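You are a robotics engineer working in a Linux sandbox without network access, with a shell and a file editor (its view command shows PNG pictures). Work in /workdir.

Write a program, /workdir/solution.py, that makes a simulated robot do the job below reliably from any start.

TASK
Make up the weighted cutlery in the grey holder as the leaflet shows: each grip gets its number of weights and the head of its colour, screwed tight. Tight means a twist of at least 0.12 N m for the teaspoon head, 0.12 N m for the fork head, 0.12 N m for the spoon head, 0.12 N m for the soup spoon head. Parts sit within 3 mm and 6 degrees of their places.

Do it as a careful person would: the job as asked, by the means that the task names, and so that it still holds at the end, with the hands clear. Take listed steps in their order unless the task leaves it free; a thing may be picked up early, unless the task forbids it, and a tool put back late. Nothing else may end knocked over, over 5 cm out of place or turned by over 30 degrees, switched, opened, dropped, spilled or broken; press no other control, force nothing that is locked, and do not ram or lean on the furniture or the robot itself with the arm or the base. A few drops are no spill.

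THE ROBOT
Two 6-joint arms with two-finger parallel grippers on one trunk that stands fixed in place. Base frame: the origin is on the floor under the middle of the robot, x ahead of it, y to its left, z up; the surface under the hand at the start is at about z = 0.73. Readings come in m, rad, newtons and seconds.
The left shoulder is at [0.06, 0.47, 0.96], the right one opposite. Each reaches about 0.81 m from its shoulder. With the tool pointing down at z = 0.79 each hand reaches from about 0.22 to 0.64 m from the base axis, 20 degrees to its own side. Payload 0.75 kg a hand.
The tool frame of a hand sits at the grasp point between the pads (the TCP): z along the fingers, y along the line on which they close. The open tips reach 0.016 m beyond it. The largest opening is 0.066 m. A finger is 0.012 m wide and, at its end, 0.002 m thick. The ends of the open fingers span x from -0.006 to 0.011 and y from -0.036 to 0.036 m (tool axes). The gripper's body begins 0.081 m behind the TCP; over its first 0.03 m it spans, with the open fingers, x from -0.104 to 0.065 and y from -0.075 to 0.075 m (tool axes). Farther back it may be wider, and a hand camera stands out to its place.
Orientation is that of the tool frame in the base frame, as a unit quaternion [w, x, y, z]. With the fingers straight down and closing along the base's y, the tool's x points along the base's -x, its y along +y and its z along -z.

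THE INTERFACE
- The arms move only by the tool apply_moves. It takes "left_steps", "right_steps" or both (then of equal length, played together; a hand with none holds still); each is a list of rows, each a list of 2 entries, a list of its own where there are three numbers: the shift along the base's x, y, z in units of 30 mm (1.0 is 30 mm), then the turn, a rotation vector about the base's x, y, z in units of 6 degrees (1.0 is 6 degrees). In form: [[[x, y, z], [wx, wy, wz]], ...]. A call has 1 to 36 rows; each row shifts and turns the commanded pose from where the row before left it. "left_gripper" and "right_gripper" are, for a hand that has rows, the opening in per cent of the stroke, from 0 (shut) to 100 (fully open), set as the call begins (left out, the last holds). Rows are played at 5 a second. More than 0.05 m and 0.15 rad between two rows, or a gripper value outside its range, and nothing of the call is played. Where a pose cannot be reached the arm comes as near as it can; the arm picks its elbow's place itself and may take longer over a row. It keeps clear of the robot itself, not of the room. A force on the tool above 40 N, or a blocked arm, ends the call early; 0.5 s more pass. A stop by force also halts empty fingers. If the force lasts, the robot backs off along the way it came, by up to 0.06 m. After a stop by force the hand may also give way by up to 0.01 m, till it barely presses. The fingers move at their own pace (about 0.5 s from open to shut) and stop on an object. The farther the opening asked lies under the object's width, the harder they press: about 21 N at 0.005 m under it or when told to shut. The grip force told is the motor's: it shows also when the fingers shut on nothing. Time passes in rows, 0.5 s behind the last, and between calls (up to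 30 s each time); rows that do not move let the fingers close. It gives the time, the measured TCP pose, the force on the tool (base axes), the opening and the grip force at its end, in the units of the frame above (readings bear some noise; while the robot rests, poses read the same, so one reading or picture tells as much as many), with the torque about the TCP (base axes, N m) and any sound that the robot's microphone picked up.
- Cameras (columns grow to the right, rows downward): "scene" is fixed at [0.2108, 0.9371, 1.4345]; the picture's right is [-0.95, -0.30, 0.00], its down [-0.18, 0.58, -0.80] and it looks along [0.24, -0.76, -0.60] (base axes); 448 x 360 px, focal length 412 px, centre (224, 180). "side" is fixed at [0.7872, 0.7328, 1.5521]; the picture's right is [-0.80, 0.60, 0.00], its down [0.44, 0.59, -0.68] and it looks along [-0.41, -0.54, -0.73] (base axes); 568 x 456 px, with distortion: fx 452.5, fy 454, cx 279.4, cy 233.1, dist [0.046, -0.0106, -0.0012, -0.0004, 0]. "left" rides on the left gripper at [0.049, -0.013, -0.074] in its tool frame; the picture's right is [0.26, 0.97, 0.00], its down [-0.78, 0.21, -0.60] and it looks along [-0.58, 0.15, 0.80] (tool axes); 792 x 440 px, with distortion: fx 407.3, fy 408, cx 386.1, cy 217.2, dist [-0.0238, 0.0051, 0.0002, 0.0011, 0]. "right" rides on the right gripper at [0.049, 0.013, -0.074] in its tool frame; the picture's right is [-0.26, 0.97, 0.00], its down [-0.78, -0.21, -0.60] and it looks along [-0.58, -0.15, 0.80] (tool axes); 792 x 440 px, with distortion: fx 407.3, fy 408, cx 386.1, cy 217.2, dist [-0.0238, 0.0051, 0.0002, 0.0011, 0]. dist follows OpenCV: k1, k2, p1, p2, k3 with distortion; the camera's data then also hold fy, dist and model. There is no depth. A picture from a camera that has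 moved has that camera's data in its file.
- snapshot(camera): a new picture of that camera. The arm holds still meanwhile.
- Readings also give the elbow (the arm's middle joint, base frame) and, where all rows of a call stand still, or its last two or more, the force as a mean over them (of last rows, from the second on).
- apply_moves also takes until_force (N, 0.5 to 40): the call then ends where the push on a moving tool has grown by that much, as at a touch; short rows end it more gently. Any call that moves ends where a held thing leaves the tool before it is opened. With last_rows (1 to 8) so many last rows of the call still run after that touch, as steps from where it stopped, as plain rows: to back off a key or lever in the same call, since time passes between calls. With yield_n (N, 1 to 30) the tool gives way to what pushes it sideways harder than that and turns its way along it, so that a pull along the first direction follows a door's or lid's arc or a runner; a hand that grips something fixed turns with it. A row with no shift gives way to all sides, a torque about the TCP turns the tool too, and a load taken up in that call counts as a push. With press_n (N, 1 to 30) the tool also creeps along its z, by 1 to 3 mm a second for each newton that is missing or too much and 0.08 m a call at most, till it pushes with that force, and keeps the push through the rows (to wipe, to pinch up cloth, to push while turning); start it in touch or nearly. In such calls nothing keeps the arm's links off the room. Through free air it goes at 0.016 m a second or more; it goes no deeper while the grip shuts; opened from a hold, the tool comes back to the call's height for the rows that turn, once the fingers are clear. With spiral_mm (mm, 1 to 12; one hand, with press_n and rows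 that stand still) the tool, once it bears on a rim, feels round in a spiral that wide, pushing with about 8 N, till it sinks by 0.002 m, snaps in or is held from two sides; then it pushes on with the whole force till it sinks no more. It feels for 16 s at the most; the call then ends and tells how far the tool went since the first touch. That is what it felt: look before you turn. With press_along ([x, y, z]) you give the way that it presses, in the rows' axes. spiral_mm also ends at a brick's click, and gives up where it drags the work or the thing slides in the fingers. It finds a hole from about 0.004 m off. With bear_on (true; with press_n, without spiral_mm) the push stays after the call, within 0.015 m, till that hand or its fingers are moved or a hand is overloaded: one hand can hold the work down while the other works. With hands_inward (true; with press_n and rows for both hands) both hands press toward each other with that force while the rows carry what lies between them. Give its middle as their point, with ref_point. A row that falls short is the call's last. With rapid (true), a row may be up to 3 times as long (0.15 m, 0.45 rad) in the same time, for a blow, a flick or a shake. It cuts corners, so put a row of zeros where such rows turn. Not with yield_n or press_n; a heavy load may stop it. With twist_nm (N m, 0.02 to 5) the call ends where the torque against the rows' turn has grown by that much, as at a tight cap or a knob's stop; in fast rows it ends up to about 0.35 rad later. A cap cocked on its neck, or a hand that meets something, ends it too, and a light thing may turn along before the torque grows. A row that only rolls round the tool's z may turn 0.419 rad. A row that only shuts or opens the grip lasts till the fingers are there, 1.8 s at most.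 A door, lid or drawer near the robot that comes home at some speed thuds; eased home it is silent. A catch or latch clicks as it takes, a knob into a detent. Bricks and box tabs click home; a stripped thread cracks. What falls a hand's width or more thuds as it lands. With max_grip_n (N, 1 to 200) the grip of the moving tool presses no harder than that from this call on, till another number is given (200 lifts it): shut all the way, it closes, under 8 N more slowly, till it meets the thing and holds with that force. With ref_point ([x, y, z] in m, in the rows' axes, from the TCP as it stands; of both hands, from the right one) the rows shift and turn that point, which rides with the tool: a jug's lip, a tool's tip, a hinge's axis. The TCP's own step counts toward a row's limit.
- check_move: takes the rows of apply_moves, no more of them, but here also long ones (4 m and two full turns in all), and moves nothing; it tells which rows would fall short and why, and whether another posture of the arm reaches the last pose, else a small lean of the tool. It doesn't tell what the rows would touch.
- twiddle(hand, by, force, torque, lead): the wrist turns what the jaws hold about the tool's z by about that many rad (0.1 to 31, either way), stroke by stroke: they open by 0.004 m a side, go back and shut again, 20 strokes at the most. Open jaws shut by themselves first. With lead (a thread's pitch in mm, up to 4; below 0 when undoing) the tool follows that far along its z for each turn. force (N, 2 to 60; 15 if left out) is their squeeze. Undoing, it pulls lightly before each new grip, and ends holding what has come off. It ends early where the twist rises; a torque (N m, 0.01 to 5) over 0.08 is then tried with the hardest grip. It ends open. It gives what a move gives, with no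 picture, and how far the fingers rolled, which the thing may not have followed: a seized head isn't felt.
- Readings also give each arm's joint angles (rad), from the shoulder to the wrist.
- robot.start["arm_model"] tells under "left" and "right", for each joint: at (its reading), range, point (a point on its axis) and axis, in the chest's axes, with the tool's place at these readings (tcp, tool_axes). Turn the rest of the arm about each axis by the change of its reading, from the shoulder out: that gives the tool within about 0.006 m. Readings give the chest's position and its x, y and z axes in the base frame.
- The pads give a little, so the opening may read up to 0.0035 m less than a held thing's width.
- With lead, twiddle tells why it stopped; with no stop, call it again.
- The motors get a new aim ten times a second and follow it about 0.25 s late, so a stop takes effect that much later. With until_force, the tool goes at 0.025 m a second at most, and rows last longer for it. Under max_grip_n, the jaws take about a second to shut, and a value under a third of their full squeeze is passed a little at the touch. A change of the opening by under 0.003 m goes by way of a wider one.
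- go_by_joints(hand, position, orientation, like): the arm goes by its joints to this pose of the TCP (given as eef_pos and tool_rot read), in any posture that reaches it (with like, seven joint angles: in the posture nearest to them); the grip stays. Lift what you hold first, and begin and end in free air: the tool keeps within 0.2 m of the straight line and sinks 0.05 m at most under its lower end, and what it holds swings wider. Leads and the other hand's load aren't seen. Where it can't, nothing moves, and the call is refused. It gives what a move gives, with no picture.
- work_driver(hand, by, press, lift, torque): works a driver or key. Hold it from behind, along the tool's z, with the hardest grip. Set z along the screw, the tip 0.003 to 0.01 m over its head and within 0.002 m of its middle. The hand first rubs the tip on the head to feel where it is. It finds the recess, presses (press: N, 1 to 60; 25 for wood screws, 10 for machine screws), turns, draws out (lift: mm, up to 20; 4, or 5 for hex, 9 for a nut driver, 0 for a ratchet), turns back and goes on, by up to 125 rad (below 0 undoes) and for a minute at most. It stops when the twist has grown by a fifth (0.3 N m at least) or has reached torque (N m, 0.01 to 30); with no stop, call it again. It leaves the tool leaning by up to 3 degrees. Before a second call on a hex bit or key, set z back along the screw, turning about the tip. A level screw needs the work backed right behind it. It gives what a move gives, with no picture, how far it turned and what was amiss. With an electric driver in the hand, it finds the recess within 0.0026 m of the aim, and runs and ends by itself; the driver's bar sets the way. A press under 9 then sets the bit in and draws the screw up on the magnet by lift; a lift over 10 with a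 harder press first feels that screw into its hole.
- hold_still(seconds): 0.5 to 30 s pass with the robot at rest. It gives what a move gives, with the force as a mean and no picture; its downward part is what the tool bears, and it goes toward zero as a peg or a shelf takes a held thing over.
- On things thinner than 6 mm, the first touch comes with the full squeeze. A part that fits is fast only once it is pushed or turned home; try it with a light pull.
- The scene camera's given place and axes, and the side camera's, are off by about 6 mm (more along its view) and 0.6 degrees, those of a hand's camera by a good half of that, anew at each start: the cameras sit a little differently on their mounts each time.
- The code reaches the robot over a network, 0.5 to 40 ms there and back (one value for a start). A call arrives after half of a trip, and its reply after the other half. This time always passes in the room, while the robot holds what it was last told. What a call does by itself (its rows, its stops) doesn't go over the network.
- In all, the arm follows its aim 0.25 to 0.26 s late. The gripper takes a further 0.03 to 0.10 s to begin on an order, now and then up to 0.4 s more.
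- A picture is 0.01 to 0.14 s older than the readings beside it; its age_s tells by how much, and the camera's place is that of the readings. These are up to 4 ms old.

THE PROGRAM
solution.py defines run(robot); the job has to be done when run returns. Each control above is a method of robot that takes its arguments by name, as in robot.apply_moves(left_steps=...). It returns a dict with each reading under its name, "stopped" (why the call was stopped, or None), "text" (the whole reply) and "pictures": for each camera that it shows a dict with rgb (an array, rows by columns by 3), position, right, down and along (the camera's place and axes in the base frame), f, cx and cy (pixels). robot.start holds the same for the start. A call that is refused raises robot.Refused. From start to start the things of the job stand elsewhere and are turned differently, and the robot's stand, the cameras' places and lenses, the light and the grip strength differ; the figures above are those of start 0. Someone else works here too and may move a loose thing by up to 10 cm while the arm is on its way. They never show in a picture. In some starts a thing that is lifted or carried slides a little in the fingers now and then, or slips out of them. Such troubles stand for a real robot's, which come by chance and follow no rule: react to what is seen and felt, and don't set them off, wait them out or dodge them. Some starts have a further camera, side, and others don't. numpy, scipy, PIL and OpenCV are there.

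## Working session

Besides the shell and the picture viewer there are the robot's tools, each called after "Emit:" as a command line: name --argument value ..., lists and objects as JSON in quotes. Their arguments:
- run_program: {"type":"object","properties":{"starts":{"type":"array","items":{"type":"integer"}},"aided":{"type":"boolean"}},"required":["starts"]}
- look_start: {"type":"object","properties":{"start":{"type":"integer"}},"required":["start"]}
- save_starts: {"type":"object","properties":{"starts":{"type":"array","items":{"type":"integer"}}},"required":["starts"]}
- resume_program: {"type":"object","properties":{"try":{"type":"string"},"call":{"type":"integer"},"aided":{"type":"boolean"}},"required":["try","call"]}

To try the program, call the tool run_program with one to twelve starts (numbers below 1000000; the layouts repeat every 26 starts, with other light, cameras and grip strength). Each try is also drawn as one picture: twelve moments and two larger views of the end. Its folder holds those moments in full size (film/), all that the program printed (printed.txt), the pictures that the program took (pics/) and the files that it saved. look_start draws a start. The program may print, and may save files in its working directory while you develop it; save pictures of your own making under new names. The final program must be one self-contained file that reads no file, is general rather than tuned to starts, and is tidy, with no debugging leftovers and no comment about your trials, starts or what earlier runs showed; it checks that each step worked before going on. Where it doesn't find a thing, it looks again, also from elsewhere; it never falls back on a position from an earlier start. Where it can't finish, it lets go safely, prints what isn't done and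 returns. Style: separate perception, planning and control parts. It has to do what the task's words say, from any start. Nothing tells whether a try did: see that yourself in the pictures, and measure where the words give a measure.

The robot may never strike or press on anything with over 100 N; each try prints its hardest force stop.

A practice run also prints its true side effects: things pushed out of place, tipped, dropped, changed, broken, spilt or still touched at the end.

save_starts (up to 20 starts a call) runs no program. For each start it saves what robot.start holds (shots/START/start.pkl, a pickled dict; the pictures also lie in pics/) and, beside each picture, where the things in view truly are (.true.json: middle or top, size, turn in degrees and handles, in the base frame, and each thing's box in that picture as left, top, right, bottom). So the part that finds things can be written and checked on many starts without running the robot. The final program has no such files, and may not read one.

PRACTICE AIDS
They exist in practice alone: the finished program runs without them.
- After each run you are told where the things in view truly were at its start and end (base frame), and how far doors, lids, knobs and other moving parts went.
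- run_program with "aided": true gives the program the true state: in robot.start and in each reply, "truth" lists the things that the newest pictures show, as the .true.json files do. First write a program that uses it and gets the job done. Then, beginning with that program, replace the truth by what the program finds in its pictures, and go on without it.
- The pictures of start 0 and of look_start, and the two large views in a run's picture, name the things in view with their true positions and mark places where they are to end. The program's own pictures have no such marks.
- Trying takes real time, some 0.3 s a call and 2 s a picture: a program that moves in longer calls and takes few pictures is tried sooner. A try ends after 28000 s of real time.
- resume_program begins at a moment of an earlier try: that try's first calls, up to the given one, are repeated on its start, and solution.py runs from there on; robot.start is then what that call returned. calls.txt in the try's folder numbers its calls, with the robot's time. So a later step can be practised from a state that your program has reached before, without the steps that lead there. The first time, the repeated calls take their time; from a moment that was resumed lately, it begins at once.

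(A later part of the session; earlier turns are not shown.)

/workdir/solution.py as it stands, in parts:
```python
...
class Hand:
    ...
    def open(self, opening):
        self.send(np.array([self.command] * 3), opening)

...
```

View /workdir/tmp/v.png

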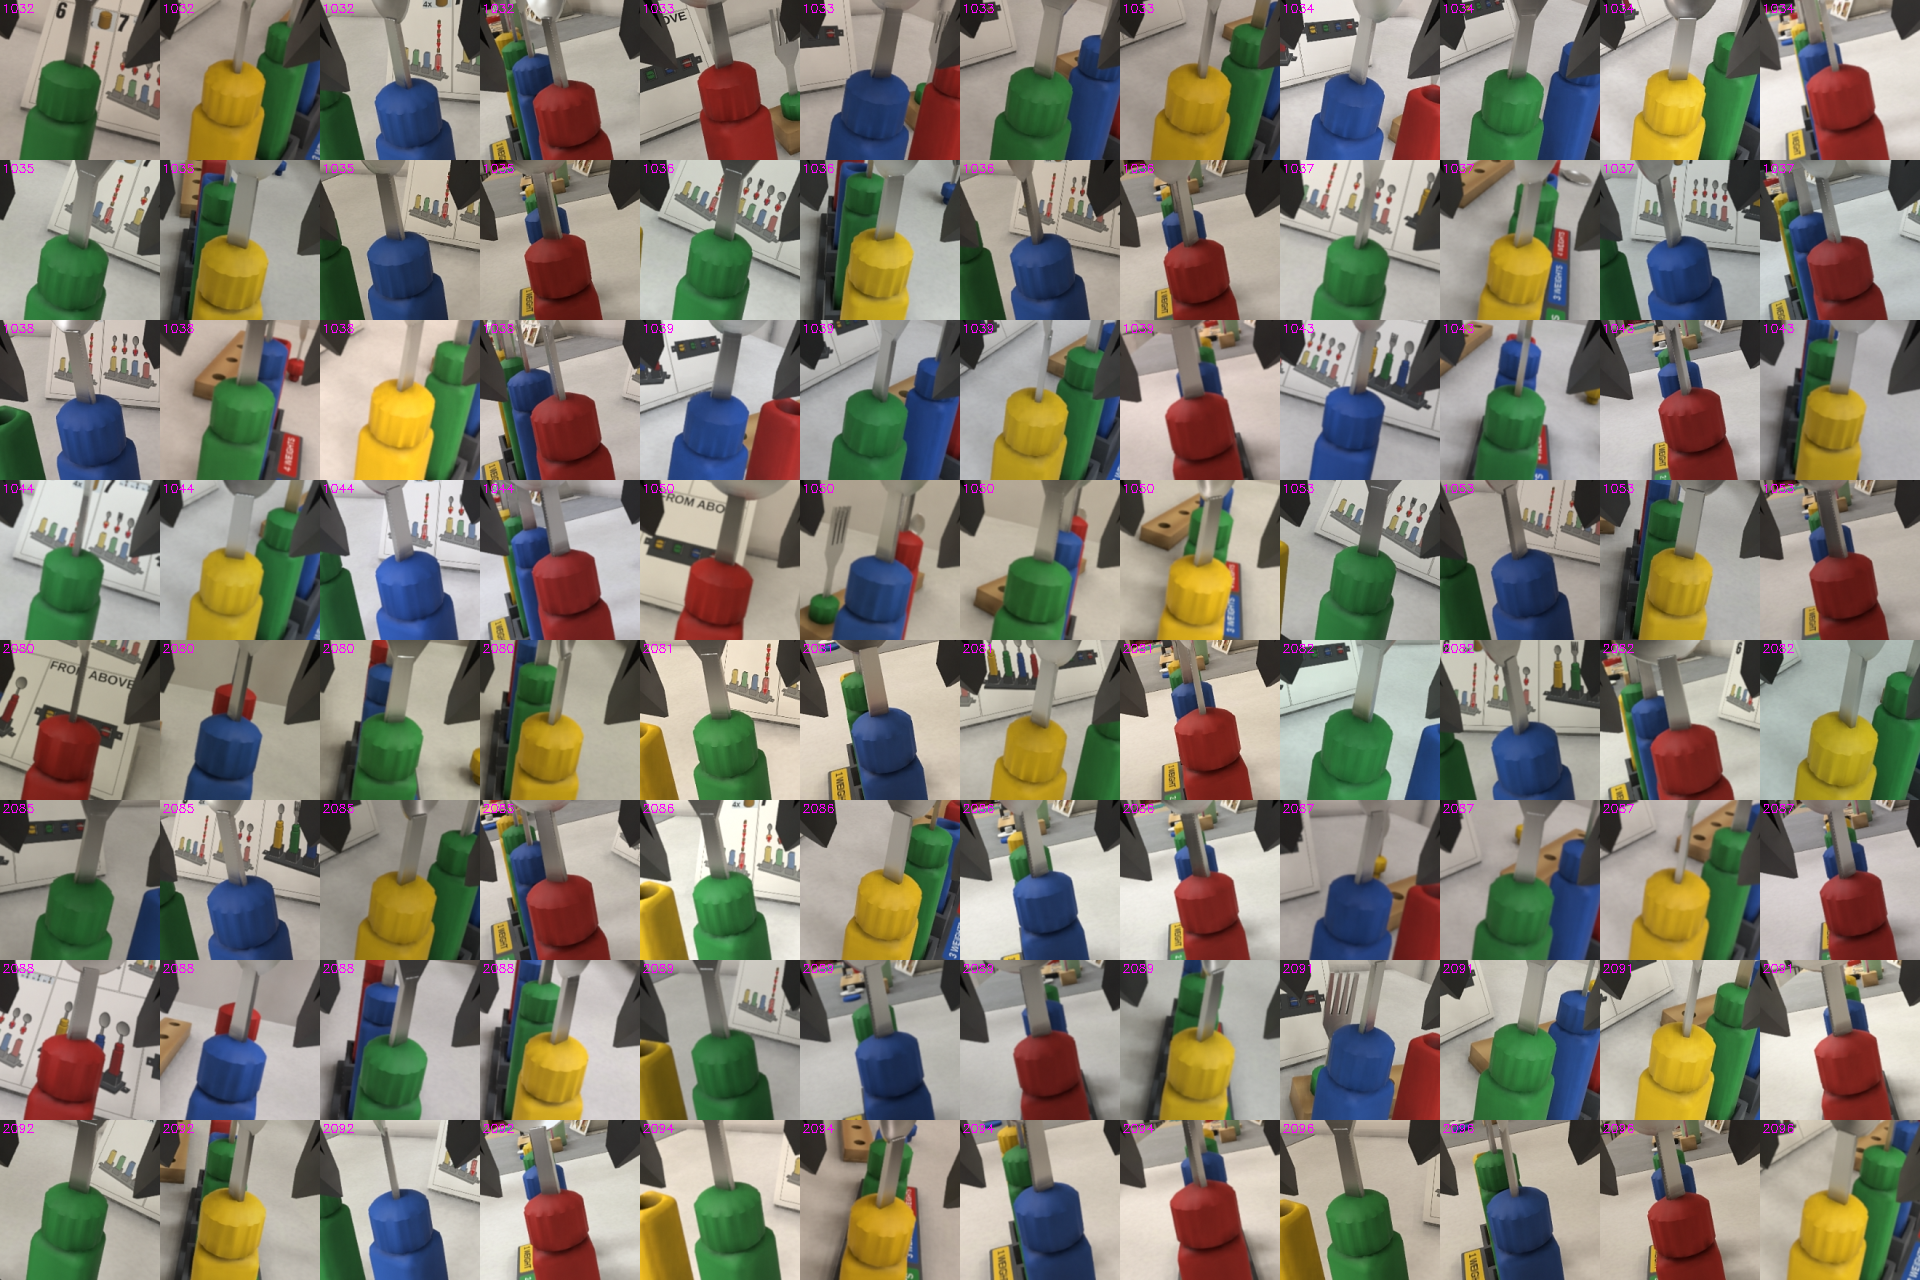

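View /workdir/tmp/v2.png

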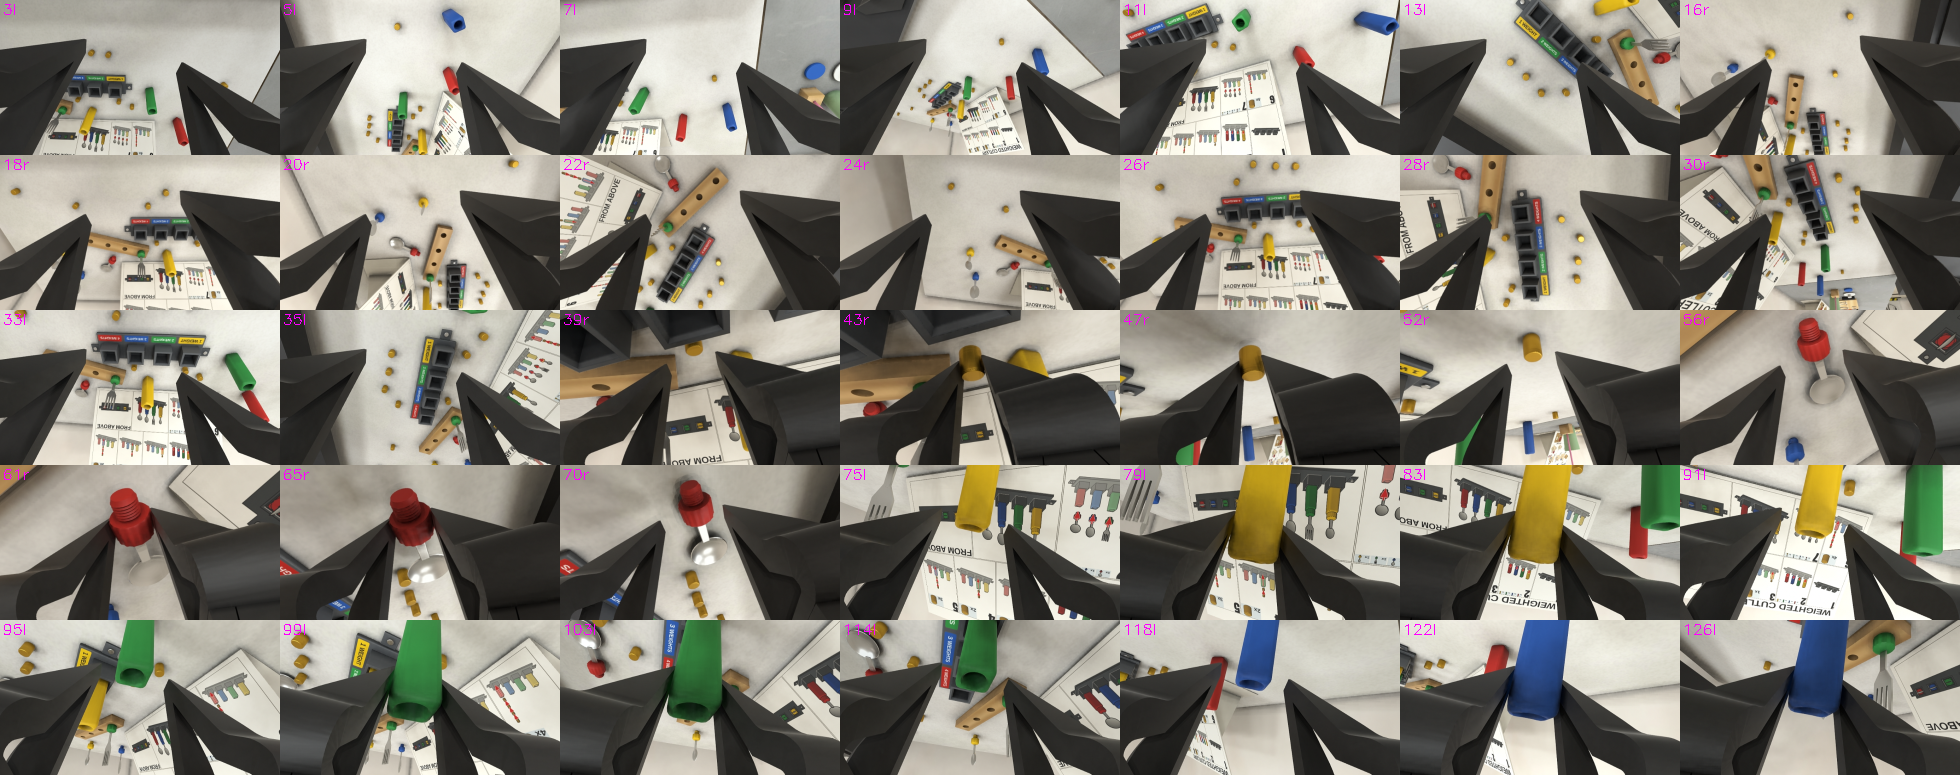

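```bash
cd /workdir && cmp solution.py tmp/final_v2.py && echo identical && python3 -c "import ast;ast.parse(open('solution.py').read());print('parses')" && wc -l solution.py && grep -nE "^(import|from) " solution.py && echo '--- file access / truth / trial comments:' && grep -nEi "open\(|imwrite|imread|pickle|np\.(save|load)|\btruth\b|start [0-9]|debug|TODO" solution.py; echo done
```

```text
identical
parses
2520 solution.py
7:import functools
8:import itertools
9:from collections import deque, namedtuple
11:import cv2
12:import numpy as np
13:import scipy.sparse as sparse
14:from scipy.sparse.linalg import spsolve
15:from scipy.spatial import ConvexHull, KDTree
16:from scipy.spatial.transform import Rotation
--- file access / truth / trial comments:
1983:    def open(self, opening):
2149:            hand.open(grasp.opening)
2214:        hand.open(hand.grasp.opening)
2292:                hand.open(strokes.grasp.opening)
2300:            hand.open(strokes.grasp.opening)
done
```

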